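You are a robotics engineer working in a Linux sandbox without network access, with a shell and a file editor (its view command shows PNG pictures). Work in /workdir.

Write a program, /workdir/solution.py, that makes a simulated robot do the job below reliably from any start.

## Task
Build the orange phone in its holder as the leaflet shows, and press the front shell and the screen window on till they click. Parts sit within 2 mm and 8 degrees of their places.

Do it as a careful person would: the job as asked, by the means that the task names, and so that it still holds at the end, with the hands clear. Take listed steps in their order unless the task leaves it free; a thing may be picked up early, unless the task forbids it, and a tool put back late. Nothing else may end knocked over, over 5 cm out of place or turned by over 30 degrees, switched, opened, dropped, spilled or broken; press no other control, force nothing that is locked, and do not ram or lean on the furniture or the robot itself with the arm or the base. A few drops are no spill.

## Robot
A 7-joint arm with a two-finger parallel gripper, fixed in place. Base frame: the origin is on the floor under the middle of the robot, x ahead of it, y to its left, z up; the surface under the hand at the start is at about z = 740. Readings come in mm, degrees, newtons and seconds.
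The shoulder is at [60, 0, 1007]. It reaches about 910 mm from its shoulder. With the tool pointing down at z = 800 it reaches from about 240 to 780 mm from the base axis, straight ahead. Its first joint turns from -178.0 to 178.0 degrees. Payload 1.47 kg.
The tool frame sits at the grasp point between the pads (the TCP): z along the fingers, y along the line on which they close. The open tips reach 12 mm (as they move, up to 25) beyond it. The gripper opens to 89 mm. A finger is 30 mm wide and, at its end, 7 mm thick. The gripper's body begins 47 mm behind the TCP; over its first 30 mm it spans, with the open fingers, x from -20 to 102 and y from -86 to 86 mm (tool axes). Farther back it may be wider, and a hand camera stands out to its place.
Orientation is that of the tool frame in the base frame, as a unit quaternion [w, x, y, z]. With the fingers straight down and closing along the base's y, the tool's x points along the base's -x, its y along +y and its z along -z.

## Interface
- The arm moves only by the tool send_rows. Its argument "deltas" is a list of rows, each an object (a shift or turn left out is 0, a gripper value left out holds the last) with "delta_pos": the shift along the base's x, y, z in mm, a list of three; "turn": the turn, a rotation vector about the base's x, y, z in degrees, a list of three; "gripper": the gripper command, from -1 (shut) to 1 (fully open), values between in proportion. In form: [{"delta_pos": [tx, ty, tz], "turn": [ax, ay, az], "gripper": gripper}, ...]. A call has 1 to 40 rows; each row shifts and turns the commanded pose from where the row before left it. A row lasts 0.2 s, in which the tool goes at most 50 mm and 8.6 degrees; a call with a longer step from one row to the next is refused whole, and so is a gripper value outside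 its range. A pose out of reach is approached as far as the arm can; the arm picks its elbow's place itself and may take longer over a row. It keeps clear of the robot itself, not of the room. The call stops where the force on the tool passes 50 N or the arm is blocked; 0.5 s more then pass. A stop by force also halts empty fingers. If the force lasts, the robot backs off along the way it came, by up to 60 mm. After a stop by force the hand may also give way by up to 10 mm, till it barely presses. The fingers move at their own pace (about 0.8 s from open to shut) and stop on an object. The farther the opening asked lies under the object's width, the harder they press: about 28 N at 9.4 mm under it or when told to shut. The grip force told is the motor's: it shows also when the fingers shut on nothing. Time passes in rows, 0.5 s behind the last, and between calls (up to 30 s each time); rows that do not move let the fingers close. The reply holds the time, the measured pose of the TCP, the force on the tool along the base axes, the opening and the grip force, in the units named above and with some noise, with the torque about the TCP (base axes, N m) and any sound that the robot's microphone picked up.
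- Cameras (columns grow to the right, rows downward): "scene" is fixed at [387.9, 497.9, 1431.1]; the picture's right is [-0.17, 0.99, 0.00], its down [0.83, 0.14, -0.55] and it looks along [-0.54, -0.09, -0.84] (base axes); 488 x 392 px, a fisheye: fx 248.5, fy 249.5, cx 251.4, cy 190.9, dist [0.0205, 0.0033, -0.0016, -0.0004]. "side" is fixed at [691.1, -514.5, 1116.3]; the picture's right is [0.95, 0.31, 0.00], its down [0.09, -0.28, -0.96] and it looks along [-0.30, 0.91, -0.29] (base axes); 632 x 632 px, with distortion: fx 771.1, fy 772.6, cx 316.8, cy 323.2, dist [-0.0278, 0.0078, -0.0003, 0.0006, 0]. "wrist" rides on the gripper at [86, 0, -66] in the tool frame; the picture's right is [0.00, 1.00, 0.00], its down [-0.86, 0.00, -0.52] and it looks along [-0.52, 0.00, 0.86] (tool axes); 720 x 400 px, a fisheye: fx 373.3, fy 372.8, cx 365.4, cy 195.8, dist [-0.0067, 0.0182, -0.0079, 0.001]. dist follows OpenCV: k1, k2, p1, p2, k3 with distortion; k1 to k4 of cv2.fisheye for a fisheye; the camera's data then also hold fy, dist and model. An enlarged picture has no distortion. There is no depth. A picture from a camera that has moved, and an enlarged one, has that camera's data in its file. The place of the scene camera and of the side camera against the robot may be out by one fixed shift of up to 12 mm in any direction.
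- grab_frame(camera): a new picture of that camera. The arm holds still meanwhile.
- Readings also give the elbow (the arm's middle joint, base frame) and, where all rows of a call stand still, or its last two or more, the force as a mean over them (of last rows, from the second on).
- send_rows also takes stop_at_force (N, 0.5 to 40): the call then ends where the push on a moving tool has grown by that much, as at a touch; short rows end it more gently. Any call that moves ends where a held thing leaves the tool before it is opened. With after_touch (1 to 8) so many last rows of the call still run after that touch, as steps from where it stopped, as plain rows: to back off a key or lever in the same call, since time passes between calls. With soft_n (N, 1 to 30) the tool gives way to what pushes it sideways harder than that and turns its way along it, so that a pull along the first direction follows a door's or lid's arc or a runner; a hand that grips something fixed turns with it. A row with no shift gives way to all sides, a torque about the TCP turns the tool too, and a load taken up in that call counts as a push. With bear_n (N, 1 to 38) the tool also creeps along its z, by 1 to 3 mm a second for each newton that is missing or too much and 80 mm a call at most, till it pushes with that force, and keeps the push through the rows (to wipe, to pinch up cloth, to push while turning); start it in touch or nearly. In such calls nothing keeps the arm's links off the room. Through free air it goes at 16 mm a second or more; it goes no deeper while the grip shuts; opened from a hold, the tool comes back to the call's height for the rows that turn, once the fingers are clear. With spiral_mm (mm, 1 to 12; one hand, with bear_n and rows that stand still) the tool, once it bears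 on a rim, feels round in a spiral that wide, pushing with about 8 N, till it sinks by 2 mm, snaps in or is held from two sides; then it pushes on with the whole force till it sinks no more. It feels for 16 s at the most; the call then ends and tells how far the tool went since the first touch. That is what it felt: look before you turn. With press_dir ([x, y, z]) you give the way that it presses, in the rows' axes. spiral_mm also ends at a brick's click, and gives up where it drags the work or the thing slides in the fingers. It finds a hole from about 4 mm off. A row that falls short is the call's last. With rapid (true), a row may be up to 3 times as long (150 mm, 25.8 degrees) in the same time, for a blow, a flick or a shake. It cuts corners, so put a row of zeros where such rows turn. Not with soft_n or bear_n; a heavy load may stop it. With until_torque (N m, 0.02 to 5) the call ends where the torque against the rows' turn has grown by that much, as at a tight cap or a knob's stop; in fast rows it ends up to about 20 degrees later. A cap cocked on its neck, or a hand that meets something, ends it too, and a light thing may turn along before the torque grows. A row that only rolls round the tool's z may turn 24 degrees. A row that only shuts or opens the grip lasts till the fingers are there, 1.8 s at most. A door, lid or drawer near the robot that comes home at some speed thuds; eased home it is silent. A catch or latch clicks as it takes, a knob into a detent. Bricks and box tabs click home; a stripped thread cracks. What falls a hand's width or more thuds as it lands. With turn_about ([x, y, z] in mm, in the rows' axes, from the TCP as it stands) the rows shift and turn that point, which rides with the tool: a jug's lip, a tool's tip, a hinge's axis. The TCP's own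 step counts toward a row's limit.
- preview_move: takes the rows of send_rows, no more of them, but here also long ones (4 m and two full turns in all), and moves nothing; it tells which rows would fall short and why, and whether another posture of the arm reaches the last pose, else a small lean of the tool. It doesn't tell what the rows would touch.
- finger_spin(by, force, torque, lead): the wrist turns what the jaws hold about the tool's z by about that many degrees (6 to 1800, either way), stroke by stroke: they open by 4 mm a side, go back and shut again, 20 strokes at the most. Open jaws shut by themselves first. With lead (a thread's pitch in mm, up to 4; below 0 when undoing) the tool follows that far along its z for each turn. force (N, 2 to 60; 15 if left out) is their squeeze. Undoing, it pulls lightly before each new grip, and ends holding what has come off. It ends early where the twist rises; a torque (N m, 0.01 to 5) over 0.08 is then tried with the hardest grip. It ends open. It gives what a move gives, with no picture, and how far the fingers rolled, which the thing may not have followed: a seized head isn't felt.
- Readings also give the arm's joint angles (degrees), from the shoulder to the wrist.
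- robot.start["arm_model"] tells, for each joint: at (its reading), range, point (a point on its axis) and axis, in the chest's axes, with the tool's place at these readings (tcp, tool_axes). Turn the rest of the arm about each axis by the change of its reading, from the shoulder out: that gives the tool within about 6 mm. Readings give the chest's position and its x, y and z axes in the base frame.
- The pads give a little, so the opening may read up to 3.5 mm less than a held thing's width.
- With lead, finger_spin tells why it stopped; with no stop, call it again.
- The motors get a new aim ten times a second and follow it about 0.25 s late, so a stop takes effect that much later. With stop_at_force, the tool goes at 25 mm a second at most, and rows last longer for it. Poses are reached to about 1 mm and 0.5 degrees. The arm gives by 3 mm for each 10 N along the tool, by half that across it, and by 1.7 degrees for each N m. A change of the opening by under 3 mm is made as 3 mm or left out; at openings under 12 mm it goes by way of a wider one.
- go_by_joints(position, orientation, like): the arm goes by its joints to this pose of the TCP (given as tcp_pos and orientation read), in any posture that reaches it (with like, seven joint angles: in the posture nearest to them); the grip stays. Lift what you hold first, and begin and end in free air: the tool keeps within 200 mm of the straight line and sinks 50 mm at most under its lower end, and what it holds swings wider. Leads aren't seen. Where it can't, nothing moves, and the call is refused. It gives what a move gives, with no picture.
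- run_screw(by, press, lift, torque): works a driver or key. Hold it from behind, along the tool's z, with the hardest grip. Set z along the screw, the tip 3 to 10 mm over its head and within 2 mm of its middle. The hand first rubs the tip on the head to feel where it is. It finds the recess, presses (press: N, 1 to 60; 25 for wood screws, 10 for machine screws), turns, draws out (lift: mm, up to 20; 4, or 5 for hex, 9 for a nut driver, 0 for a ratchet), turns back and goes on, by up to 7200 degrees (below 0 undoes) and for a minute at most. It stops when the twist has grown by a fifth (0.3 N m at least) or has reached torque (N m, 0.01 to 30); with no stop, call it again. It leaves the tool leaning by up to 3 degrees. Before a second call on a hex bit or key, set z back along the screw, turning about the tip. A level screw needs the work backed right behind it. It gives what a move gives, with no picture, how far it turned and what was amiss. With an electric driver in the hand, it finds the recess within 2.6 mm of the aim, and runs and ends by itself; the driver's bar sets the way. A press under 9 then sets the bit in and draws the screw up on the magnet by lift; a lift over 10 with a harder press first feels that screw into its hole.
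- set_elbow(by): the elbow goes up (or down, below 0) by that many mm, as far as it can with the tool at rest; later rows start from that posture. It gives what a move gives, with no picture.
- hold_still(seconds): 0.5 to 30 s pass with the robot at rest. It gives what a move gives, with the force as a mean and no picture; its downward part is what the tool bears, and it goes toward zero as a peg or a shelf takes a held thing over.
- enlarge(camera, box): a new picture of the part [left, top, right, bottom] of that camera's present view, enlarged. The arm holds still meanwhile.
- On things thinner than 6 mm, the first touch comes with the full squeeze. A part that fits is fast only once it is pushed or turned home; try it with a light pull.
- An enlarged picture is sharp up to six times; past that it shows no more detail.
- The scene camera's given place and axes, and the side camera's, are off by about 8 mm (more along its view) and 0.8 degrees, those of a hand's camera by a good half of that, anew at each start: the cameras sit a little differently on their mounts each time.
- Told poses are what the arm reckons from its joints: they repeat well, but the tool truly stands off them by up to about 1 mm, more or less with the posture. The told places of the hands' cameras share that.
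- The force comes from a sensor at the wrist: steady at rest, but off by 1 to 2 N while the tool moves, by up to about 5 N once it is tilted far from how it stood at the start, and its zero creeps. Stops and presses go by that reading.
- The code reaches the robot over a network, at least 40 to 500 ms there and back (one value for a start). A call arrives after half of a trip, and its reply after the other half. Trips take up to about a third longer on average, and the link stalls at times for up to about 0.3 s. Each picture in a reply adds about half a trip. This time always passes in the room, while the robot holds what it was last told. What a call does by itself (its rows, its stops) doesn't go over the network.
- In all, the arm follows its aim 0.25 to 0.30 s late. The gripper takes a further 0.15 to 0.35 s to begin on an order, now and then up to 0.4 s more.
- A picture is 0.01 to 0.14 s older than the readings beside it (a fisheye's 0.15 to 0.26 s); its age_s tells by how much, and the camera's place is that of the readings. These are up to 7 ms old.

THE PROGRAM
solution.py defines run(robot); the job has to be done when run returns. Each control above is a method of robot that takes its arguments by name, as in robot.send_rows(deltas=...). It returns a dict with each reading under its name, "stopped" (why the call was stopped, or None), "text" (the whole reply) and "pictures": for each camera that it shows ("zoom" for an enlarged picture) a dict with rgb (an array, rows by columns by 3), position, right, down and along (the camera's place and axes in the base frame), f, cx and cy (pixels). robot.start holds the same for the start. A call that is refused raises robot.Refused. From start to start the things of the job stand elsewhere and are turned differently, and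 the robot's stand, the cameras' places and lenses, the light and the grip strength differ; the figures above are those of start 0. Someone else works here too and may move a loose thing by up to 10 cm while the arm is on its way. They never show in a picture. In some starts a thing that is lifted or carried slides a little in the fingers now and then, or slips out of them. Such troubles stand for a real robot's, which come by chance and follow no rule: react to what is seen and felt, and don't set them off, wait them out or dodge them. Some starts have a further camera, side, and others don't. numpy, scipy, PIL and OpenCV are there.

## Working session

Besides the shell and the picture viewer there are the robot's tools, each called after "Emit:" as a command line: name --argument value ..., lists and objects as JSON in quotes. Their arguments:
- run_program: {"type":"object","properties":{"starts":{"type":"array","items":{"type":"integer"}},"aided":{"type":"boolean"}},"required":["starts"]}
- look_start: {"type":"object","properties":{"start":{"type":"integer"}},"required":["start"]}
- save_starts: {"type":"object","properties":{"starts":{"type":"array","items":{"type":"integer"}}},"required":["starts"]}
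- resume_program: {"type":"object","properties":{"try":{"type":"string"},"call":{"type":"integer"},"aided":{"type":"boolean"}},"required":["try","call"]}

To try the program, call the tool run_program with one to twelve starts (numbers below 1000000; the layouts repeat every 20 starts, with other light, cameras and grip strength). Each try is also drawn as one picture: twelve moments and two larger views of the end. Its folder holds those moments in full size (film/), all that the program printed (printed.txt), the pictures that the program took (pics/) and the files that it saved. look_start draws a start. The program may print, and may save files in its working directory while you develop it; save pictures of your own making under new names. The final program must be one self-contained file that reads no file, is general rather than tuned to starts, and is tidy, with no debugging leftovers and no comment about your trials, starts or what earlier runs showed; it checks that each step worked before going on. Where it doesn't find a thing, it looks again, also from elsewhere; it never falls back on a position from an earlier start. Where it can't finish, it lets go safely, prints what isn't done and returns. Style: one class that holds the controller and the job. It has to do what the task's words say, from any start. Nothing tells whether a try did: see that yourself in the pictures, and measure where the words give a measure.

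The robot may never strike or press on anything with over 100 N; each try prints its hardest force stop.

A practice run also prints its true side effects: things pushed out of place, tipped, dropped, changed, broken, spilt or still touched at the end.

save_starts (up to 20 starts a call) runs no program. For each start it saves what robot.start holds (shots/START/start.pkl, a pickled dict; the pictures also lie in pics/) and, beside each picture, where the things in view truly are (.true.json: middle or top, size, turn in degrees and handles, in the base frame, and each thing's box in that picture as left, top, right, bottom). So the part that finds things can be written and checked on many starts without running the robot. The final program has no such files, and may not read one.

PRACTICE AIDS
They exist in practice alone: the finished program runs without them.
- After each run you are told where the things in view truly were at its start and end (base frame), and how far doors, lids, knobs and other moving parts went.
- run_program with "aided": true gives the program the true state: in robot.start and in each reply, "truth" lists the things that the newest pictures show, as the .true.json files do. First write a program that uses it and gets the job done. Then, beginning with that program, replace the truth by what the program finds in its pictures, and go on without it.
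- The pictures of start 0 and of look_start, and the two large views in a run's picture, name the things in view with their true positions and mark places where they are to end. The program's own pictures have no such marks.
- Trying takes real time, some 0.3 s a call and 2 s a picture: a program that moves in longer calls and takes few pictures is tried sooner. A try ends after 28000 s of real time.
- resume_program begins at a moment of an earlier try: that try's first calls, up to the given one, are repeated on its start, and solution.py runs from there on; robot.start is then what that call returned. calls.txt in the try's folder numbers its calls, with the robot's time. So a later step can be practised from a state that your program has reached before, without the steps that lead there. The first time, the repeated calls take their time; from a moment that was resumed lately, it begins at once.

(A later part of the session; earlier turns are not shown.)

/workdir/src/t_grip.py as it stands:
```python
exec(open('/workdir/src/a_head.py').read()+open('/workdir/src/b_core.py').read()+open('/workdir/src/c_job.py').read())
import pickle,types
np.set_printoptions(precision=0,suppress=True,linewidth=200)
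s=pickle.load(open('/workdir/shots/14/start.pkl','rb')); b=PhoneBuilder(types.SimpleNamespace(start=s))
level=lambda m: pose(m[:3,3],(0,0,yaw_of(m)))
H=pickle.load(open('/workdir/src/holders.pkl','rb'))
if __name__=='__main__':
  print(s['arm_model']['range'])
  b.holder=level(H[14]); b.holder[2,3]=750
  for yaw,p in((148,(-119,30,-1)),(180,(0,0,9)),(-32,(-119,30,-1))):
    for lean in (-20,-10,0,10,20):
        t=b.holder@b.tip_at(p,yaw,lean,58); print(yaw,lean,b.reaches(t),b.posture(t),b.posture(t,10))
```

```bash
cd /workdir && sed -n 301,600p src/c_job.py; cat src/z_dev.py; cat src/mk.sh src/mkf.sh src/ed.py
```

```text
                self.press()
                proud = self.feel(over, top)
            if name in CLICKING:
                sits = there and (self.clicked and proud < 1.8 or attempt > 2 and proud < .5 and aside < 1)
            else:
                sits = there and proud < (.85 if flat else .75) and aside < 1.3
            if sits:
                self.note(name, where)
                # The parts that are felt with the fingers upright serve as each other's gauge.
                self.felt_bias += proud * (flat and name not in CLICKING)
            elif there:
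                self.rub(self.seat(name)[:3, 3] - where[:3, 3])
            self.move((shifted(self.tool(), (0, 0, 16)), 4))
            if sits or not there:
                return sits
        return False

    # Getting a stray part back

    def note_way(self, start, end):
        """Takes a picture of the stretch that a part is about to be carried over, to find it by if it falls."""
        self.before = self.survey([apply(inverse(self.holder), (start[:3, 3] + end[:3, 3]) / 2)[:2]])

    def relief(self, name, points):
        """The height of whatever, apart from the part itself, stands under these points."""
        heights, on_mat = np.full(len(points), TABLE), np.c_[points[:, :2], np.full(len(points), MAT_TOP)]
        for view in self.overviews + self.before:
            pixels = project(view, on_mat)
            heights[in_picture(view, pixels, 0) & is_mat(sample(view['image'], pixels[None])[0])] = MAT_TOP
        solids = self.built(name) + [(where, blocks_of(other)) for other, where in self.loose.items() if other != name]
        for other, home in self.homes.items():
            width, length, _ = SIZES[other]
            solids.append((home, [(0, 0, width + 8, length + 8, 0, MAT_TOP - home[2, 3]), (0, 0, .8 * width, .8 * length, 0, 0)]))
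        for where, blocks in solids:
            local = apply(inverse(where), points)[:, :2]
            for x, y, width, length, _, top in blocks:
                under = (abs(local - (x, y)) < (width / 2 + .3, length / 2 + .3)).all(1)
                heights[under] = np.maximum(heights[under], where[2, 3] + top)
        return heights

    def resting(self, name, where, eye):
        """Slides a pose along the line of sight from an eye to where the part would rest on what is there."""
        top = apply(where, (0, 0, SIZES[name][2]))
        for height in np.arange(HOLDER_TOP + 22, TABLE - 1, -1):
            point = ground_point(eye, top - eye, height + SIZES[name][2])
            if height <= self.relief(name, point[None])[0]:
                break
        return shifted(where, point - top)

    def examine(self, name, guess, span):
        """Looks at a stray part from above and from beside that. Returns its look and its pose, or None."""
        if not self.may_be(name, guess) or not self.look_down(guess[:3, 3], 170 if is_small(name) else 200):
            return None
        view = self.photo(self.corners(name, guess), 45)
        score, look, where = recognise(view, name, guess, view['fingers'], span)
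        if score < (.5 if is_small(name) else .56) or not self.may_be(name, where):
            return None
        top = (0, 0, FACES[look][0]['height'])
        eyes, points = [view['camera'][:3, 3]], [apply(where, top)]
        tools = [shifted(self.aim, side * self.aim[:3, 1]) for side in (45, -45)]
        if any(self.travel(tool) for tool in tools if self.reaches(tool)):
            view = self.photo(self.corners(name, where), 45)
            other, found = fit(view, look, where, freedom(look, 5, 0, 2), view['fingers'], 3)
            if found > .5:
                where = shifted(where, crossing([*eyes, view['camera'][:3, 3]], [*points, apply(other, top)]) - points[0])
        on_post = any(distance(where, home) < 4 for home in self.homes.values())
        if on_post and look[1] != 'top' and apply(where, top)[2] < POST_TOP + 1.5:
            return None
        under = underside(look, where)
        if name == 'window' and (under[:, 2] < self.relief(name, under) - 3).mean() > .2:
            return None
        gap = where[2, 3] - self.relief(name, where[None, :3, 3])[0]
        if -4.5 < gap < 2.5 and where[2, 2] > .996:
            where = pose(where[:3, 3] - (0, 0, gap), (0, 0, yaw_of(where)))
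        return look, where

    def taken(self, name, where):
        """Whether another part is known to lie at this place."""
        others = {**self.loose, **{other: self.place(other) for other in self.fitted if other not in PLAY}}
        return any((2 * abs(inverse(place) @ where)[:2, 3] < SIZES[other][:2]).all()
                   for other, place in others.items() if other != name)

    def leads(self, name):
        """Guesses at where a stray part is, each with its uncertainty: from its last place, then from new pictures."""
        if name in self.loose:
            yield from [(self.loose[name], span) for span in ((8, 18) if is_small(name) else (8,))]
        home = self.homes.get(name, self.holder)
        for before in self.before + sorted(self.overviews, key=lambda view: distance(view['camera'], home)):
            if not self.travel(before['tool'], opening=89):
                continue
            view = self.wide_photo()
            eye, height = view['camera'][:3, 3], SIZES[name][2]
            changes = [pose(point - (0, 0, height), (0, 0, yaw_of(self.holder)))
                       for point in arrivals(before, view, name) if before['fitted'] == view['fitted']
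                       or (abs(apply(inverse(self.holder), point)[:2]) > (32, 71)).any()]
            for guess in [guess for guess in changes if self.may_be(name, guess)][:4 if is_small(name) else 2]:
                yield self.resting(name, guess, eye), 3.5
            for score, guess in self.candidates(name, [view], any_turn(name))[:2]:
                if score > .8 and not self.taken(name, guess) or score > .6 and not is_small(name):
                    yield self.resting(name, guess, eye), 3.5

    def bench(self, name):
        """Where a stray part is laid down: a large one where it lay at first, a small one where the housing lay."""
        if is_small(name):
            return self.homes['housing'] @ pose((0, -35, 0))
        return self.homes.get(name, self.homes['housing'])

    def fingers_clear(self, name, tool, *openings):
        """How far the fingers would have to rise from this pose to be clear of what stands round a stray part."""
        fingers = apply(tool, np.concatenate([finger_points(opening) for opening in openings]))
        return max(0, (self.relief(name, fingers) + .3 - fingers[:, 2]).max())

    def free_grips(self, look, where, bite, rolls=False):
        """Ways to take a stray part by at least `bite` mm, as (tool pose against it, width, roll), best first."""
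        name, (across, along, top) = look[0], SIZES[look]
        top = GRIPS[name][3] if look[1] == 'top' else top
        low, options = min(.5, top - 3.5), []
        ways = [(yaw, lean, end) for lean in (20, 32, 45, 10) for yaw in range(0, 360, 15)
                for end in ((0,) if is_small(name) else (0, -.36, .36))]
        for yaw, lean, end in [(0, ROLL_LEAN, 0), *ways] if rolls else ways:
            sine, cosine = abs(np.sin(np.radians(yaw))), abs(np.cos(np.radians(yaw)))
            width = across if is_round(look) else across * cosine + along * sine
            slant = width - (across if is_round(look) or cosine > sine else along)
            if width < 70 and slant < 8:
                point = apply(pose(turn=(0, 0, yaw)), (0, end * (along if cosine > sine else across), low))
                tool = where @ tip_at(point, yaw, lean, width)
                rise = self.fingers_clear(name, tool, width + 1, width + 8)
                if top - low - rise > bite:
                    cost = 2 * max(0, low + rise + 2.3 - top) + .3 * max(1.5, rise) + min(abs(slant), 2) + 3 * abs(end)
                    options.append((round(cost, 1), shifted(tool, (0, 0, rise)), width, lean))
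        for _, tool, width, lean in sorted(options, key=lambda option: option[0]):
            if self.reaches(tool, width + 8) and self.reaches(shifted(tool, (0, 0, 30)), width + 8):
                past_tipping = np.clip(1.2 * np.degrees(np.arctan2(along, top)), 65, 88)
                yield inverse(where) @ tool, width, past_tipping * (lean == ROLL_LEAN)

    def slides(self, look, where):
        """Shifts along the ground that bring a stray part to where it can be taken, shortest first."""
        name, under = look[0], underside(look, where)
        ways = [apply(pose(turn=(0, 0, yaw_of(self.holder) + angle)), (1, 0, 0)) for angle in range(0, 360, 45)]

        def bumps(shift):
            return (self.relief(name, under + shift) > under[:, 2] + 1.5).sum()

        def borne(shift):
            props = np.float32(under[self.relief(name, under + shift) > under[:, 2].min() - 2.5, :2])
            return len(props) > 2 and cv2.pointPolygonTest(cv2.convexHull(props), where[:2, 3].tolist(), False) > 0

        for far in range(8, 45 if is_small(name) else 120, 4):
            ways = [way for way in ways if bumps(far * way) <= bumps(0) and borne((far + 2) * way)]
            for way in ways:
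                if all(any(self.free_grips(look, shifted(where, mm * way), FIRM_BITE)) for mm in (far - 3, far)):
                    yield far * way

    def drag(self, look, where):
        """Slides a stray part under a fingertip to where it can be taken. Returns whether it found a way to."""
        name, top = look[0], apply(where, (0, 0, SIZES[look][2]))
        tips = [tip_at(top, yaw_of(self.holder) + turn, lean, -2) for lean in (30, 45, 58, 15) for turn in TURNS]
        for shift in islice(self.slides(look, where), 4):
            for tip in tips:
                tools = tip, shifted(tip, shift / 2), shifted(tip, shift)
                if (all(self.reaches(tool, 0) and not self.fingers_clear(name, tool, -2) for tool in tools)
                        and self.travel(shifted(tip, (0, 0, 9)), opening=0)):
                    if self.touch(12, fast=4):
                        start = shifted(self.aim, (0, 0, -1.2))
                        self.move((start, .6), (shifted(start, shift), 2), settle=2)
                        self.loose[name] = shifted(where, shift)
                    self.release()
                    return True
        return False

    def laying(self, look, grip, roll):
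        """The tool's pose for laying a stray part on the bench, turned so that it can be taken again, or None."""
        name, tools = look[0], []
        for turn in TURNS:
            where = self.bench(name) @ pose(turn=(0, 0, turn))
            tool = where @ pose((0, 0, 3), (-roll, 0, 0)) @ grip
            if self.reaches(tool) and self.reaches(shifted(tool, (0, 0, 30))):
                if look[1] == 'top' and self.grip(name, where) is not None:
                    return tool
                if look[1] != 'top' and all(self.reaches(where @ tip_at((0, 0, 15), yaw, ROLL_LEAN, 10)) for yaw in (-12, 12)):
                    return tool
                tools.append(tool)
        return tools[0] if tools else None

    def rescue(self, look, where, skip):
        """Takes a stray part to the bench, or rolls it over if it lies there already. Returns whether it found a way to."""
        name, top = look[0], SIZES[look][2]
        self.loose[name] = where
        self.note_way(where, self.bench(name))
        if (skip % 3 == 2 or not any(self.free_grips(look, where, FIRM_BITE))) and self.drag(look, where):
            return True
        rolls = look[1] != 'top' and distance(where, self.bench(name)) < 25
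        options = [(grip, width, goal) for grip, width, roll in islice(self.free_grips(look, where, .5, rolls), 5)
                   for goal in [self.laying(look, grip, roll)] if goal is not None]
        for grip, width, goal in (options[skip:] + options[:skip])[:3]:
            if not self.travel(shifted(where @ grip, (0, 0, top + 8)), opening=max(width + 7, 14)):
                continue
            self.touch(top + 9.5, fast=5)
            if self.fingertip_height() > self.corners(look, where)[:, 2].max() - .5:
                continue
            # The fingers grow a little longer as they close.
            lowest = self.tool()[2, 3] + .3 + max(0, finger_reach(width) - finger_reach(width + 7))
            self.land(shifted(where @ grip, (0, 0, max(0, lowest - (where @ grip)[2, 3]))))
            self.move(opening=max(0, width - 14))
            self.held, self.width = inverse(self.tool()) @ where, self.reply['opening'] + 1
            if max(1.5, width - 7) < self.reply['opening'] < width + 4:
                self.lift(self.clear_height() + 8 - where[2, 3])
                self.move(*self.route(self.aim, shifted(goal, (0, 0, self.clear_height() + 5 - self.bench(name)[2, 3])), 12))
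                del self.loose[name]
                if self.holds():
                    self.set_down()
                    laid = self.tool() @ self.held
                    self.loose[name] = pose((*laid[:2, 3], self.bench(name)[2, 3]), (0, 0, yaw_of(laid)))
            self.release()
            break
        return bool(options)

    def sightings(self, name):
        return filter(None, (self.examine(name, guess, span) for guess, span in self.leads(name)))

    def recover(self, name):
        """Finds a part that isn't where it should be, and seats it or lays it out afresh. Returns whether it did."""
        checked, moves, stuck, last, sightings = False, 0, 0, None, self.sightings(name)
        for _ in range(10):
            sight = next(sightings, None)
            if sight is None:
                return False
            look, where = sight
            if look[1] == 'top':
                offset = inverse(self.seat(name)) @ where
                if not checked and abs(offset[:3, 3]).max() < 3.5 and abs(yaw_of(offset)) < 12:
                    checked, sightings = True, self.sightings(name)
                    if self.check(name):
                        return True
                    continue
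                where = self.presented(name, where)
                if moves and distance(where, self.bench(name)) < 25 and self.grip(name, where) is not None:
                    self.loose[name] = pose((*where[:2, 3], self.bench(name)[2, 3]), (0, 0, yaw_of(where)))
                    return True
            stuck = stuck + 1 if last is not None and last[0] == look and distance(where, last[1]) < 2 else 0
            if stuck < 5 and self.rescue(look, where, stuck):
                moves, last, sightings = moves + 1, sight, self.sightings(name)
        return False

    # The job

    def review(self, cover):
        """Looks over the parts that are about to be covered. Returns whether all still sit."""
        if cover not in COVERED or not self.look_down(self.holder[:3, 3], 200):
            return True
        view = self.photo(self.corners('housing', self.place('housing')))
        for name in [name for name in self.fitted if STEPS[name][0] == COVERED[cover] and name not in PLAY]:
            where, found = self.see_seated(view, name)
            if (found < .4 or distance(where, self.seat(name)) > 1.6) and not self.check(name):
                del self.fitted[name]
                self.recover(name)
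                return False
        return True

    def assemble(self, name):
        """One try at bringing a part to its seat. Returns whether the part is seated or at hand for another try."""
        self.clicked = False
        self.note_way(self.loose.get(name, self.holder), self.seat(name))
        sight = self.inspect(name)
        if sight is not None:
            arrived = self.pick(name, *sight) and self.insert(name)
            if self.holds() and not arrived:
                self.set_down()
            self.release(2 if name in WIDE else 4)
            if arrived and self.check(name):
                return True
        return self.recover(name) or self.recover(name)

    def build(self):
        """Does the job and says what is left undone."""
        try:
            if self.find_holder() and (self.calibrate() or self.calibrate()) and self.take_stock():
                self.finish()
        except self.robot.Refused as refusal:
            print('The robot refused a call:', refusal)
        if self.holds():
            self.set_down()
            self.release()
        self.move((shifted(self.aim, (0, 0, 90)), 15), settle=3)
        if len(self.fitted) < len(STEPS):
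            print('Not fitted:', ', '.join(name for name in STEPS if name not in self.fitted))

    def finish(self):
        tries = dict.fromkeys(STEPS, 0)
        while len(self.fitted) < len(STEPS):
            name = next(name for name in STEPS if name not in self.fitted)
            tries[name] += 1
            if tries[name] > ATTEMPTS or self.review(name) and not self.assemble(name):
                break


import pickle,os,sys,time,re
np.set_printoptions(precision=2,suppress=True,linewidth=200)
_fit=fit; _n=[0]; _B=[None]; _Q=[0]
def V(a): return '['+' '.join('%.2f'%x for x in a)+']'
def HP(M): R=inverse(_B[0].holder)@M; return V(R[:3,3])+V(turn_of(R))
def fit(view,name,guess,slack,solids=(),span=0.,yaws=(0,)):
    M,f=_fit(view,name,guess,slack,solids,span,yaws)
    if _Q[0]: return M,f
    _n[0]+=1; D=inverse(guess)@M; H=_B[0].holder; R=M if H is None else inverse(H)@M
    print('   fit#%d %s f=%.2f d=%s %s at %s %s'%(_n[0],name if isinstance(name,str) else '/'.join(name),f,V(D[:3,3]),V(turn_of(D)),V(R[:3,3]),V(turn_of(R))))
    if 'id' not in view:
        view['id']=_n[0]; cv2.imwrite('img%04d.jpg'%_n[0],view['image'].astype(np.uint8)[:,:,::-1],[1,97])
    pickle.dump(dict(view={k:v for k,v in view.items() if k!='image'},name=name,guess=guess,slack=slack,solids=solids,span=span,yaws=yaws,M=M,f=f),open('fit%04d.pkl'%_n[0],'wb'))
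    return M,f
_arr=arrivals
def arrivals(before,after,name):
    r=_arr(before,after,name); b=_B[0]; print('   arrivals#%d'%b.robot.n,[V(apply(inverse(b.holder),p)[:2]) for p in r[:5]])
    pickle.dump([before,after],open('survey_%d.pkl'%b.robot.n,'wb')); return r
_rec=recognise
def recognise(*a):
    r=_rec(*a); print('   recognise %.2f %s %s'%(r[0],r[1][1],HP(r[2]))); return r
NM={'phone cell':'cell','vibrator motor':'motor','rear camera':'camera','torch diode':'left diode','aerial strip':'aerial','mouthpiece capsule':'mouthpiece','main board':'board','phone screen':'screen','call key strip':'call keys','rear housing':'housing'}
class Spy:
    def __init__(s,r): s.r=r; s.Refused=r.Refused; s.start=r.start; s.n=0
    def __getattr__(s,k):
        def f(**kw):
            try: r=getattr(s.r,k)(**kw)
            except s.r.Refused as e: print('   REFUSED',k,e); raise
            s.n+=1
            if r.get('truth') is not None and _B[0].cur:
                b=_B[0]; T=r['truth']; T=T['things'] if isinstance(T,dict) else T
                T=sorted(T,key=lambda t:np.linalg.norm(np.subtract(t['centre'],b.reply['tcp_pos'])))
                for t in T:
                    if NM.get(t['name'],t['name'])==b.cur.replace('right diode','left diode') and k=='enlarge':
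                        print('   TRUE',V(apply(inverse(b.holder),t['centre'])),'yaw %.0f'%((t['yaw']-yaw_of(b.holder)+180)%360-180),'tilt',t.get('tilt'),t['foot_top_z']); break
            if 'tcp_pos' in r and k!='enlarge':
                known={'stopped','text','clock','tcp_pos','orientation','contact_force','torque','opening','grip_force','joint angles','elbow','pictures','chest position','chest axes','truth','stops so far'}
                ex={a:str(b)[:90] for a,b in r.items() if a not in known and not a.startswith(('mean','joints allow','stopped in row'))}
                st=re.sub(r'stopped in row (\d+): the force on the tool changed by as much.*',r'T\1',r['stopped'] or '')[:330]
                print('      %d %s t=%.1f p=%s F=%s o=%s %s %s %s'%(s.n,k[:4],r['clock'],r['tcp_pos'],r['contact_force'],r['opening'],np.round(r['joint angles']).astype(int).tolist() if k!='send_rows' or len(kw['deltas'])>9 and 'stop_at_force' not in kw else '',st,ex or ''))
            return r
        return f
def toss(b,name):
    g=b.rng; a=apply(inverse(b.holder),(b.tool()@b.held)[:3,3]); t=g.uniform(0,1); t=1 if g.uniform()<.15 else t
    p=a*(1-t)+apply(inverse(b.holder),b.seat(name)[:3,3])*t+(*g.uniform(-1,1,2)*(25 if is_small(name) else 12),0); p[1]=np.clip(p[1],-140,85 if is_small(name) else 45); p[2]=0
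    for i in range(30):
        lean=g.choice([-30,-20,0,25,55]) if is_small(name) else np.degrees(np.arcsin(abs(b.held[0,2])))+g.uniform(-8,8)
        T=attitude(yaw_of(b.aim)-90+g.uniform(-1,1)*(50 if is_small(name) else 12),lean); T=shifted(T,apply(b.holder,p)-(T@b.held)[:3,3]); T[2,3]+=b.clear_height()-750+max(4,30*np.sin(np.radians(-lean)))
        if b.reaches(T): break
    print('TOSS',name,V(p),lean); del b.loose[name]
    b.move((shifted(b.aim,(0,0,15)),8),*b.route(shifted(b.aim,(0,0,15)),T,12),settle=2); b.move(opening=b.width+8); b.summary.append('toss'); return False
def wrap(b,k):
    o=getattr(b,k)
    def f(*a,**kw):
        if k=='rub' and b.held is None: print('   RUB',V(a[0]))
        if k in('assemble','pick','inspect','insert','check','recover'): print('%s %s'%(k.upper(),a[0]))
        if k=='release': print('RELEASE',b.cur)
        if k=='rescue': print('RESCUE',a[0],HP(a[1]),a[2]); b.n_res+=1
        if k=='examine': print('EXAMINE',HP(a[1]),a[2])
        if k=='review' and a[0] in COVERED: print('REVIEW')
        if k=='assemble':
            if b.cur!=a[0]: b.n_ins=b.n_pick=b.n_res=0; b.t0=time.time()
            b.cur=a[0]
        if k in('assemble','check','recover'): save(b)
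        if k=='candidates': _Q[0]=1
        if k=='pick': b.n_pick+=1
        if k=='insert' and a[0] in b.tosses: b.tosses.remove(a[0]); return toss(b,a[0])
        r=o(*a,**kw)
        if k=='free_grips' and a[2]<1: r=list(islice(r,5))
        _Q[0]=0
        if k=='rub' and b.held is not None: D=inverse(b.seat(b.cur))@b.tool()@b.held; print('   touch Wiggle part-seat %s %s'%(V(D[:3,3]),V(turn_of(D))))
        if k=='touch':
            extra='tip %.2f'%(b.fingertip_height()-b.holder[2,3])
            if b.held is not None:
                D=inverse(b.seat(b.cur))@b.tool()@b.held; extra='part-seat %s %s'%(V(D[:3,3]),V(turn_of(D))); b.n_ins+=1
            elif b.cur: extra+=' proud %.2f'%(b.fingertip_height()-apply(b.seat(b.cur),FEEL_AT.get(b.cur,(0,0,SIZES[b.cur][2])))[2]-b.felt_bias*(b.cur in FELT_FLAT))
            print('   touch',r,extra)
        elif k=='candidates': print('   cand',a[0],[('%.2f'%s,V((inverse(b.holder)@w)[:2,3]),round(yaw_of(inverse(b.holder)@w))) for s,w in r[:3]])
        elif k=='inspect': print('   inspect',None if r is None else HP(r[0]))
        elif k=='examine': print('   examine',None if r is None else (r[0][1],HP(r[1])))
        elif k=='drag': print('   drag',r,HP(b.loose[a[0][0]])); b.summary+=['drag']*r
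        elif k=='free_grips' and a[2]<1: print('   grips',[(round(yaw_of(g)-90),round(np.degrees(np.arccos(-g[2,2]))),round(_),'%.1f'%apply(g,(-15,0,finger_reach(w)))[2]) for g,w,_ in r[:6]])
        elif k=='pick':
            x=''
            if b.held is not None: x='low %.2f lean %.0f dz 0'%(apply(inverse(b.held),[(x,0,finger_reach(b.reply['opening'])) for x in(-15,15)])[:,2].min(),np.degrees(np.arcsin(b.held[0,2]))*1)
            print('   pick',r,x)
        elif k=='assemble':
            ok=a[0] in b.fitted
            print('=> %s %s off %s picks %d touches %d t=%.0f real %.0f'%(a[0],ok,V(b.fitted[a[0]][:2,3]) if ok else '',b.n_pick,b.n_ins,b.reply['clock'],time.time()-b.t0))
            if ok or not r: b.summary.append('%s%s:%d/%d%s'%('' if r else 'FAIL ',a[0][:7],b.n_pick,b.n_ins,'R%d'%b.n_res if b.n_res else ''))
        elif k=='calibrate': X=inverse(b.mount)@b.hand_eye; print('CAL',r,X[:3,3],turn_of(X),b.holder[:3,3])
        elif k=='take_stock': pickle.dump(b.overviews,open('survey_0.pkl','wb')); print('STOCK',len(b.homes),len(b.overviews))
        elif k in('insert','find_holder','check','press','recover'): print('  ',k,r)
        if k=='insert' and not r: b.summary.append('LOST')
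        if k=='assemble' and not r and GOON and a[0] not in('housing','board','shell'): b.fitted[a[0]]=np.eye(4); return True
        return r
    setattr(b,k,f)
GOON=True; TOSS=None
def save(b):
    d={k:v for k,v in b.__dict__.items() if k!='robot' and not callable(v) and k not in('overviews','reply','lens','before')}
    d['reply']={k:v for k,v in b.reply.items() if k!='pictures'}
    pickle.dump(d,open('state_%d.pkl'%b.robot.n,'wb')); print('   state',b.robot.n)
def run(robot):
    spy=Spy(robot)
    b=_B[0]=PhoneBuilder(spy); b.cur=None; b.summary=[]; b.rng=np.random.default_rng(int(robot.start['pictures']['wrist']['rgb'].sum()))
    b.tosses=list(TOSS(b.rng)) if TOSS else []
    for k in('assemble','pick','inspect','press','insert','release','check','touch','calibrate','find_holder','candidates','rub','recover','examine','rescue','review','free_grips','take_stock','drag'): wrap(b,k)
    so=sys.stdout; sys.stdout=open('log.txt','w',buffering=1)
    try: b.build()
    except Exception:
        import traceback; traceback.print_exc(file=sys.stdout); b.summary.append('CRASH '+traceback.format_exc()[-300:])
    finally:
        sys.stdout=so; print(' '.join(s for s in b.summary if not s.endswith((':1/1',':1/2'))),'| fitted',len(b.fitted))
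def only(b):
    need=set(b.tosses)|{'housing'}|set(EXTRA)
    if need&{'earpiece','screen','number pad','call keys','shell','window'}: need.add('board')
    if 'window' in need: need.add('shell')
    for name in STEPS:
        for i in range(5):
            if name in need and name not in b.fitted and not b.assemble(name): return
EXTRA=[]
def short(): PhoneBuilder.finish=only
SMALL=[n for n in HOUSING_POCKETS if n!='cell']
BIG=['cell','board','screen','number pad','call keys','earpiece','shell','window','housing']
#!/bin/bash
cd /workdir/src; { cat a_head.py b_core.py c_job.py z_dev.py; echo "$1"; } > ../solution.py; python -m py_compile ../solution.py
#!/bin/bash
cd /workdir/src; { cat a_head.py b_core.py c_job.py; printf '\n\ndef run(robot):\n    PhoneBuilder(robot).build()\n'; } > ../solution.py; python -m py_compile ../solution.py; wc ../solution.py
def sub(f,a,b,n=1):
    s=open('/workdir/src/'+f).read(); assert s.count(a)==n,(f,a,s.count(a)); open('/workdir/src/'+f,'w').write(s.replace(a,b))
A,B,C,Z='a_head.py','b_core.py','c_job.py','z_dev.py'
```

```bash
cd /workdir && ls runs | tail -30; cat f.sh rl.sh vf.py vs.py src/t_plan.py
```

```text
028_start1046
028_start1049
028_start1050
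028_start1051
028_start1056
028_start1057
028_start1058
028_start1059
029_start1060
029_start1061
029_start1062
029_start1063
029_start1064
029_start1065
029_start1066
029_start1067
029_start1068
029_start1069
029_start1070
029_start1071
030_start1072
030_start1073
030_start1074
030_start1075
030_start1076
030_start1077
030_start1078
030_start1079
030_start1085
030_start1086
#!/bin/bash
./rl.sh $1 "$2" | grep -v "^EXAMINE\|^   touch False" | grep -v "${4:-recognise}" | sed 's/\[-\?0.0 -\?0.0 /[/; s/ proud.*//; s/^ *//' | cut -c1-110 | sed -n "$3"; echo
#!/bin/bash
# recovery lines of a run
grep -v "^      \|state\|fit#\|cand \|^INSPECT\|^RELEASE\|^PICK\|^INSERT\|^CHECK" runs/$1/log.txt | awk '/TRUE/{t=$0; next} {if(t!="" && ($0 ~ /recognise|inspect/)){print t}; t=""; print}' | sed -n "/${2:-TOSS\|RECOVER}/,\$p" | sed 's/\.[0-9][0-9]\]/]/g; s/\(\.[0-9]\)[0-9]/\1/g' | cut -c1-170
# vf.py run fitnumbers... [-c cols] [-s size] [-z margin] [-n]
import sys,pickle,os
exec(open('/workdir/src/a_head.py').read())
a=sys.argv[1:]; o=dict(c=4,s=480,z=14,n=0)
for k in list(o):
    if '-'+k in a: i=a.index('-'+k); o[k]=int(a[i+1]); del a[i:i+2]
tiles=[]; run=None
for x in a:
    if not x.split(',')[0].isdigit(): run=x; continue
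    ns=[int(t) for t in x.split(',')]; ds=[pickle.load(open('/workdir/runs/%s/fit%04d.pkl'%(run,n),'rb')) for n in ns]
    d=ds[0]; v=d['view']; im=cv2.imread('/workdir/runs/%s/img%04d.jpg'%(run,v['id']))[:,:,::-1]; v['image']=im
    w,l,h=SIZES[d['name']]; P=project(v,apply(d['M'],[(x*(w/2+o['z']),y*(l/2+o['z']),z) for x in(-1,1) for y in(-1,1) for z in(0,h)])).clip(0,im.shape[0])
    half=np.ptp(P,axis=0).max()/2; mid=(P.min(0)+P.max(0))/2; k=o['s']/(2*half)
    A=np.array([[k,0,-(mid[0]-half)*k],[0,k,-(mid[1]-half)*k]]); t=cv2.warpAffine(np.ascontiguousarray(im[:,:,::-1]),A,(o['s'],o['s']),flags=cv2.INTER_CUBIC)
    t=(255*(t/255.)**.75).astype(np.uint8)
    for d,col in zip(ds,[(0,255,0),(255,0,255),(0,255,255)]):
        if o['n']: break
        ol=outline_of(d['name']); eye=v['camera'][:3,3]; near=((apply(inverse(d['M']),eye)[:2]-ol[:,:2])*ol[:,2:4]).sum(1)>0
        pl=apply(d['M'],np.c_[ol[:,:2],np.where(near,ol[:,5],ol[:,4])]); hid=hidden(pl,eye,d['solids'])
        for p,hh in zip(project(v,pl)@A[:,:2].T+A[:,2],hid): cv2.circle(t,tuple((p*4).astype(int).tolist()),4,(0,0,255) if hh else col,-1,shift=2)
    cv2.putText(t,'%s #%s %s %.2f'%(run.split('start')[1],x,ds[0]['name'],ds[0]['f']),(4,16),0,.5,(0,255,255),1); tiles.append(t)
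while len(tiles)%o['c']: tiles.append(tiles[0]*0)
cv2.imwrite('/workdir/v/a.png',np.vstack([np.hstack(tiles[i:i+o['c']]) for i in range(0,len(tiles),o['c'])]))
# vs.py size cols file[:index] ...
import sys,pickle,cv2,numpy as np
S,C=int(sys.argv[1]),int(sys.argv[2]); T=[]
for a in sys.argv[3:]:
    f,*i=a.split(':'); V=pickle.load(open('runs/%s.pkl'%f,'rb'))
    for k in ([int(x) for x in i] or range(len(V))):
        t=cv2.resize(V[k]['image'][:,:,::-1],(S,S),interpolation=cv2.INTER_AREA); cv2.putText(t,a[-14:]+' %d'%k,(4,16),0,.5,(0,255,255),1); T.append(t)
while len(T)%C: T.append(T[0]*0)
cv2.imwrite('v/a.png',np.vstack([np.hstack(T[i:i+C]) for i in range(0,len(T),C)]))
exec(open('/workdir/src/t_grip.py').read().split("if __name__")[0])
import time,glob
np.set_printoptions(precision=1,suppress=True)
def load(run,i=-1):
    global R; R='/workdir/runs/'+run
    F=sorted(glob.glob(R+'/state_*'),key=lambda f:int(f.split('_')[-1][:-4]))
    st=pickle.load(open(F[i],'rb')); b.__dict__.update({k:v for k,v in st.items() if k in('holder','hand_eye','elbow_side','homes','loose','fitted')})
    b.overviews=pickle.load(open(R+'/survey_0.pkl','rb'))
def rec(k,name,p):
    f=pickle.load(open(R+'/fit%04d.pkl'%k,'rb')); v=f['view']; v['image']=cv2.imread(R+'/img%04d.jpg'%v['id'])[:,:,::-1].astype(np.float32)
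    g=b.resting(name,b.holder@pose(p),v['camera'][:3,3]); s,look,w=recognise(v,name,g,f['solids'],3.5); W=inverse(b.holder)@w
    print('rec',k,'%.2f'%s,look,W[:3,3],turn_of(W)); return look,w
def t(look,w):
    t=time.time(); f=[(round(yaw_of(g)-90),round(np.degrees(np.arccos(-g[2,2])))) for g,_,_ in islice(b.free_grips(look,w,FIRM_BITE),3)]
    S=list(islice(b.slides(look,w),2)); print(look,(inverse(b.holder)@w)[:3,3],'firm',f,'weak',any(b.free_grips(look,w,.5)),[s@b.holder[:3,:3] for s in S],'%.0fs'%(time.time()-t),flush=True)
if __name__=='__main__':
    load('029_start1070'); t(*rec(236,'window',(-9.8,17,16)))
    for p,y in(((-2.5,27,17),7),((1,10,17),6),((-23,14,17),7),((-40,0,10),0)): t(('window','top'),b.holder@pose(p,(0,0,y)))
    load('029_start1063'); t(*rec(75,'ringer',(-114,-7,0)))
```

```bash
cd /workdir && ./f.sh 030_start1077 "TOSS motor" 1,45p xxx; ./f.sh 030_start1079 "TOSS earph" 1,60p xxx
```

```text
TOSS motor [18.2 47.7 0] 55
RECOVER motor
arrivals#99 ['[126.9 76]', '[125.5 98]', '[66.2 65]', '[122.8 -46]', '[-113.9 -74]']
TRUE [17.1 46.7 6] yaw -13 tilt 0 [754.0, 760.0]
recognise 0.4 back [123.3 69.0 7][-1]
examine None
TRUE [17.1 46.7 6] yaw -13 tilt 0 [754.0, 760.0]
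recognise 0.2 back [122.7 93.2 8][-2]
examine None
TRUE [17.1 46.7 6] yaw -13 tilt 0 [754.0, 760.0]
recognise 0.0 back [66.1 66.5 -10][-34]
examine None
TRUE [17.1 46.7 6] yaw -13 tilt 0 [754.0, 760.0]
recognise 0.5 end [119.7 -47.0 2][-91]
examine ('end', '[119.7 -47.0 2][-91]')
RESCUE ('motor', 'end') [119.7 -47.0 2][-91] 0
grips [(0, 20, 0, '0.5'), (-180, 20, 0, '0.5'), (0, 32, 0, '0.5'), (-180, 32, 0, '0.5'), (0, 45, 0, '0.5')]
TRUE [17.1 46.7 6] yaw -13 tilt 0 [754.0, 760.0]
recognise 0.5 end [119.9 -47.5 2][-92]
examine ('end', '[119.9 -47.5 2][-92]')
RESCUE ('motor', 'end') [119.9 -47.5 2][-92] 1
grips [(0, 20, 0, '0.5'), (-180, 20, 0, '0.5'), (0, 32, 0, '0.5'), (-180, 32, 0, '0.5'), (0, 45, 0, '0.5')]
TRUE [17.1 46.7 6] yaw -13 tilt 0 [754.0, 760.0]
recognise 0.5 end [119.4 -47.4 2][-91]
examine ('end', '[119.4 -47.4 2][-91]')
RESCUE ('motor', 'end') [119.4 -47.4 2][-91] 2
drag False [119.4 -47.4 2][-91]
grips [(0, 20, 0, '0.5'), (-180, 20, 0, '0.5'), (0, 32, 0, '0.5'), (-180, 32, 0, '0.5'), (0, 45, 0, '0.5')]
TRUE [17.1 46.7 6] yaw -13 tilt 0 [754.0, 760.0]
recognise 0.5 end [119.7 -48.3 2][-92]
examine ('end', '[119.7 -48.3 2][-92]')
RESCUE ('motor', 'end') [119.7 -48.3 2][-92] 3
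grips [(0, 20, 0, '0.5'), (-180, 20, 0, '0.5'), (0, 32, 0, '0.5'), (-180, 32, 0, '0.5'), (0, 45, 0, '0.5')]
TRUE [17.1 46.7 6] yaw -13 tilt 0 [754.0, 760.0]
recognise 0.5 end [119.4 -47.9 2][-92]
examine ('end', '[119.4 -47.9 2][-92]')
RESCUE ('motor', 'end') [119.4 -47.9 2][-92] 4
grips [(0, 20, 0, '0.5'), (-180, 20, 0, '0.5'), (0, 32, 0, '0.5'), (-180, 32, 0, '0.5'), (0, 45, 0, '0.5')]
TRUE [17.1 46.7 6] yaw -13 tilt 0 [754.0, 760.0]
recognise 0.5 end [119.5 -48.5 2][-91]
examine ('end', '[119.5 -48.5 2][-91]')
TRUE [17.1 46.7 6] yaw -13 tilt 0 [754.0, 760.0]
recognise 0.5 end [119.5 -48.8 2][-91]
examine ('end', '[119.5 -48.8 2][-91]')
arrivals#199 []

TOSS earphone connector [31.8 38.0 0] 0
RECOVER earphone connector
arrivals#241 ['[76.7 76]']
recognise 0.7 back [75.6 79.0 -10][61]
examine ('back', '[75.6 78.9 -10][61]')
RESCUE ('earphone connector', 'back') [75.6 78.9 -10][61] 0
touch True tip -4.6
drag True [69.9 84.6 -10][61]
recognise 0.7 back [69.9 84.0 -11][61]
examine ('back', '[69.9 83.8 -10][61]')
RESCUE ('earphone connector', 'back') [69.9 83.8 -10][61] 0
grips [(90, 10, 0, '0.5'), (-90, 45, 0, '2.2'), (-15, 32, 0, '1.7'), (-90, 32, 0, '4.4'), (-120, 45, 0, '0.5')
touch True part-seat [-208.0 -30.0 13] [0.1 0.5 1]
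TRUE [-268.3 28.7 -1] yaw -169 tilt 180 [746.0, 752.0]
recognise 0.2 end [-219.5 13.5 -4][-55]
examine None
TRUE [-268.3 28.7 -1] yaw -169 tilt 180 [746.0, 752.0]
recognise 0.2 end [-219.2 13.6 -4][-60]
examine None
arrivals#278 ['[-265.7 29]', '[66.0 83]']
TRUE [-268.3 28.7 -1] yaw -169 tilt 180 [746.0, 752.0]
recognise 0.8 back [-268.3 29.1 -6][-79]
examine ('back', '[-268.1 28.9 1][-79]')
RESCUE ('earphone connector', 'back') [-268.1 28.9 1][-79] 0
grips [(0, 20, 0, '0.5'), (90, 20, 0, '0.5'), (0, 32, 0, '0.5'), (90, 32, 0, '0.5'), (0, 45, 0, '0.5')]
TRUE [-268.3 28.7 -1] yaw -169 tilt 180 [746.0, 752.0]
recognise 0.6 back [-268.4 29.6 1][-79]
examine ('back', '[-268.4 29.4 0][-79]')
RESCUE ('earphone connector', 'back') [-268.4 29.4 0][-79] 1
grips [(0, 20, 0, '0.5'), (90, 20, 0, '0.5'), (0, 32, 0, '0.5'), (90, 32, 0, '0.5'), (0, 45, 0, '0.5')]
TRUE [-268.3 28.7 -1] yaw -169 tilt 180 [746.0, 752.0]
recognise 0.7 back [-268.3 28.6 0][-79]
examine ('back', '[-268.3 29.0 1][-79]')
RESCUE ('earphone connector', 'back') [-268.3 29.0 1][-79] 2
drag False [-268.3 29.0 1][-79]
grips [(0, 20, 0, '0.5'), (90, 20, 0, '0.5'), (0, 32, 0, '0.5'), (90, 32, 0, '0.5'), (0, 45, 0, '0.5')]
TRUE [-269.1 28.0 -1] yaw -169 tilt 180 [746.0, 752.0]
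recognise 0.6 back [-268.0 28.5 0][-75]
examine ('back', '[-268.0 28.7 2][-75]')
RESCUE ('earphone connector', 'back') [-268.0 28.7 2][-75] 3
grips [(0, 20, 0, '0.5'), (90, 20, 0, '0.5'), (0, 32, 0, '0.5'), (90, 32, 0, '0.5'), (0, 45, 0, '0.5')]
TRUE [-269.1 28.0 -1] yaw -169 tilt 180 [746.0, 752.0]
recognise 0.6 back [-268.5 28.4 2][-79]
examine ('back', '[-268.5 28.7 0][-79]')
RESCUE ('earphone connector', 'back') [-268.5 28.7 0][-79] 4
grips [(0, 20, 0, '0.5'), (90, 20, 0, '0.5'), (0, 32, 0, '0.5'), (90, 32, 0, '0.5'), (0, 45, 0, '0.5')]
TRUE [-269.1 28.0 -1] yaw -169 tilt 180 [746.0, 752.0]
recognise 0.7 back [-268.3 28.5 0][-79]
examine ('back', '[-268.3 28.6 0][-79]')
TRUE [-269.1 28.0 -1] yaw -169 tilt 180 [746.0, 752.0]
recognise 0.7 back [-268.2 28.8 -2][-78]
examine ('back', '[-268.2 28.8 0][-78]')
arrivals#355 []
arrivals#359 ['[115.6 50]']
TRUE [-269.1 28.0 -1] yaw -169 tilt 180 [746.0, 752.0]
recognise 0.3 side [117.3 45.7 2][-0]
examine None
arrivals#367 ['[116.9 48]', '[109.4 106]']
TRUE [-269.1 28.0 -1] yaw -169 tilt 180 [746.0, 752.0]
recognise 0.3 side [119.5 45.5 7][-0]
```

```bash
cd /workdir && python vs.py 640 2 030_start1077/survey_99; grep -n "TOSS earph" runs/030_start1079/log.txt; awk '/TOSS earph/{f=1} f' runs/030_start1079/log.txt | grep -v "TRUE\|state" | sed -n '28,75p' | cut -c1-190
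```

```text
478:TOSS earphone connector [31.88 38.00 0.00] 0
   drag True [69.96 84.60 -10.28][0.00 -0.00 61.36]
EXAMINE [69.96 84.60 -10.28][0.00 -0.00 61.36] 8
      252 send t=613.0 p=[537.3, 310.4, 801.5] F=[0.0, 0.2, -0.8] o=0.0   
      253 send t=616.9 p=[508.2, 279.3, 809.7] F=[0.0, 0.3, -0.4] o=88.7 [-45, 51, 71, 130, -96, 28, 48]  
   fit#100 earphone connector/top f=0.08 d=[-0.53 -0.28 -0.86] [0.00 -0.00 -90.27] at [69.95 84.00 -11.14] [0.00 0.00 -28.91]
   fit#101 earphone connector/back f=0.50 d=[-0.51 -0.29 -0.76] [-0.00 -0.00 -0.28] at [69.96 84.01 -11.05] [0.00 -0.00 61.08]
   fit#102 earphone connector/side f=0.52 d=[-0.36 -0.76 0.01] [0.00 -0.00 -0.16] at [70.45 83.92 -10.27] [0.00 -0.00 61.20]
   fit#103 earphone connector/end f=0.57 d=[2.56 0.46 0.03] [-0.00 0.00 -90.17] at [70.78 87.07 -10.25] [0.00 0.00 -28.81]
   recognise 0.75 back [69.96 84.01 -11.05][0.00 -0.00 61.08]
      255 send t=621.6 p=[540.1, 247.8, 809.6] F=[-0.5, 0.1, -0.6] o=88.7 [-48, 53, 69, 128, -91, 26, 39]  
   fit#104 earphone connector/back f=0.89 d=[-0.33 0.11 -0.00] [0.00 0.00 -0.23] at [69.71 83.77 -11.05] [0.00 0.00 60.85]
   examine ('back', '[69.97 83.89 -10.28][0.00 -0.00 61.08]')
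RESCUE ('earphone connector', 'back') [69.97 83.89 -10.28][0.00 -0.00 61.08] 0
      257 send t=625.5 p=[378.6, 358.5, 939.4] F=[-0.2, 0.2, -0.7] o=88.7 [-56, 39, 107, 141, -72, 38, 54]  
   grips [(90, 10, 0, '0.5'), (-90, 45, 0, '2.2'), (-15, 32, 0, '1.7'), (-90, 32, 0, '4.4'), (-120, 45, 0, '0.5')]
      259 send t=636.4 p=[526.5, 306.7, 781.3] F=[-0.3, 0.3, -0.5] o=15.0 [-19, 78, 83, 90, -70, 89, -128]  
      260 send t=642.3 p=[526.5, 306.5, 767.2] F=[-0.8, -0.1, 1.7] o=15.0   
   touch False tip -10.37 proud -18.37
      261 send t=644.3 p=[526.8, 306.1, 767.2] F=[-0.4, 0.7, -0.8] o=15.0   
      262 send t=646.2 p=[526.5, 306.5, 767.6] F=[-0.3, 0.0, -0.8] o=15.0   
      263 send t=647.6 p=[526.5, 306.5, 767.6] F=[-0.5, 0.1, -0.8] o=8.2   
      264 send t=650.6 p=[526.1, 306.5, 803.5] F=[0.0, 0.3, -0.8] o=8.2 [-20, 77, 85, 90, -70, 91, -127]  
      265 send t=656.7 p=[271.8, 477.8, 803.3] F=[-0.1, 0.3, -1.0] o=8.2 [-5, 72, 84, 113, -70, 69, -32]  
      266 send t=659.6 p=[271.8, 478.5, 793.2] F=[0.1, 0.4, 0.2] o=8.2  T11 
   touch True part-seat [-208.08 -30.09 13.23] [0.17 0.51 1.34]
RELEASE earphone connector
      267 send t=660.8 p=[271.1, 478.0, 793.3] F=[0.1, 0.1, -0.5] o=13.9   
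      268 send t=662.2 p=[271.6, 478.0, 811.5] F=[-0.2, 0.4, -0.8] o=13.9   
EXAMINE [-226.89 17.04 -4.28][0.00 0.00 1.46] 8
      269 send t=663.3 p=[270.8, 477.5, 856.4] F=[0.0, 0.5, -0.9] o=13.9   
      270 go_b t=664.7 p=[271.6, 477.4, 856.0] F=[-0.2, 0.3, -0.7] o=13.9 [-1, 41, 72, 115, -38, 53, -48]  
      271 send t=670.5 p=[250.5, 441.0, 815.4] F=[-0.2, 0.4, -0.1] o=88.7 [35, 11, 28, 139, -87, 13, 99]  
   fit#105 earphone connector/top f=0.28 d=[2.74 0.50 0.04] [0.00 0.00 29.46] at [-224.17 17.61 -4.24] [0.00 -0.00 30.92]
   fit#106 earphone connector/back f=0.50 d=[2.33 4.46 0.08] [-0.00 0.00 -59.31] at [-224.68 21.56 -4.21] [0.00 0.00 -57.86]
   fit#107 earphone connector/side f=0.54 d=[3.26 4.83 0.40] [-0.00 -0.00 -59.53] at [-223.75 21.95 -3.88] [0.00 0.00 -58.08]
   fit#108 earphone connector/end f=0.57 d=[7.29 -3.69 0.20] [0.00 0.00 -57.32] at [-219.51 13.54 -4.09] [0.00 0.00 -55.87]
   recognise 0.29 end [-219.51 13.54 -4.09][0.00 0.00 -55.87]
   examine None
EXAMINE [-226.89 17.04 -4.28][0.00 0.00 1.46] 18
      273 send t=673.5 p=[250.1, 440.4, 881.8] F=[-0.6, 0.2, 0.1] o=88.7   
      274 go_b t=676.6 p=[250.3, 440.9, 881.3] F=[-0.3, 0.2, -0.5] o=88.7 [-23, 38, 96, 140, -86, 46, 85]  
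      275 send t=680.2 p=[250.7, 441.1, 816.2] F=[-0.2, 0.1, -0.3] o=88.7 [-11, 40, 80, 140, -100, 44, 96]  
   fit#109 earphone connector/top f=0.32 d=[4.54 -2.88 0.12] [0.00 -0.00 27.12] at [-222.28 14.28 -4.17] [0.00 -0.00 28.58]
   fit#110 earphone connector/back f=0.48 d=[5.89 -2.17 0.07] [-0.00 0.00 -61.98] at [-220.94 15.02 -4.22] [0.00 0.00 -60.53]
   fit#111 earphone connector/side f=0.53 d=[7.76 -0.99 -0.02] [-0.00 0.00 -61.04] at [-219.10 16.26 -4.30] [0.00 0.00 -59.58]
   fit#112 earphone connector/end f=0.59 d=[7.53 -3.61 0.17] [0.00 0.00 -61.84] at [-219.27 13.63 -4.12] [0.00 0.00 -60.38]
   recognise 0.29 end [-219.27 13.63 -4.12][0.00 0.00 -60.38]
   examine None
```

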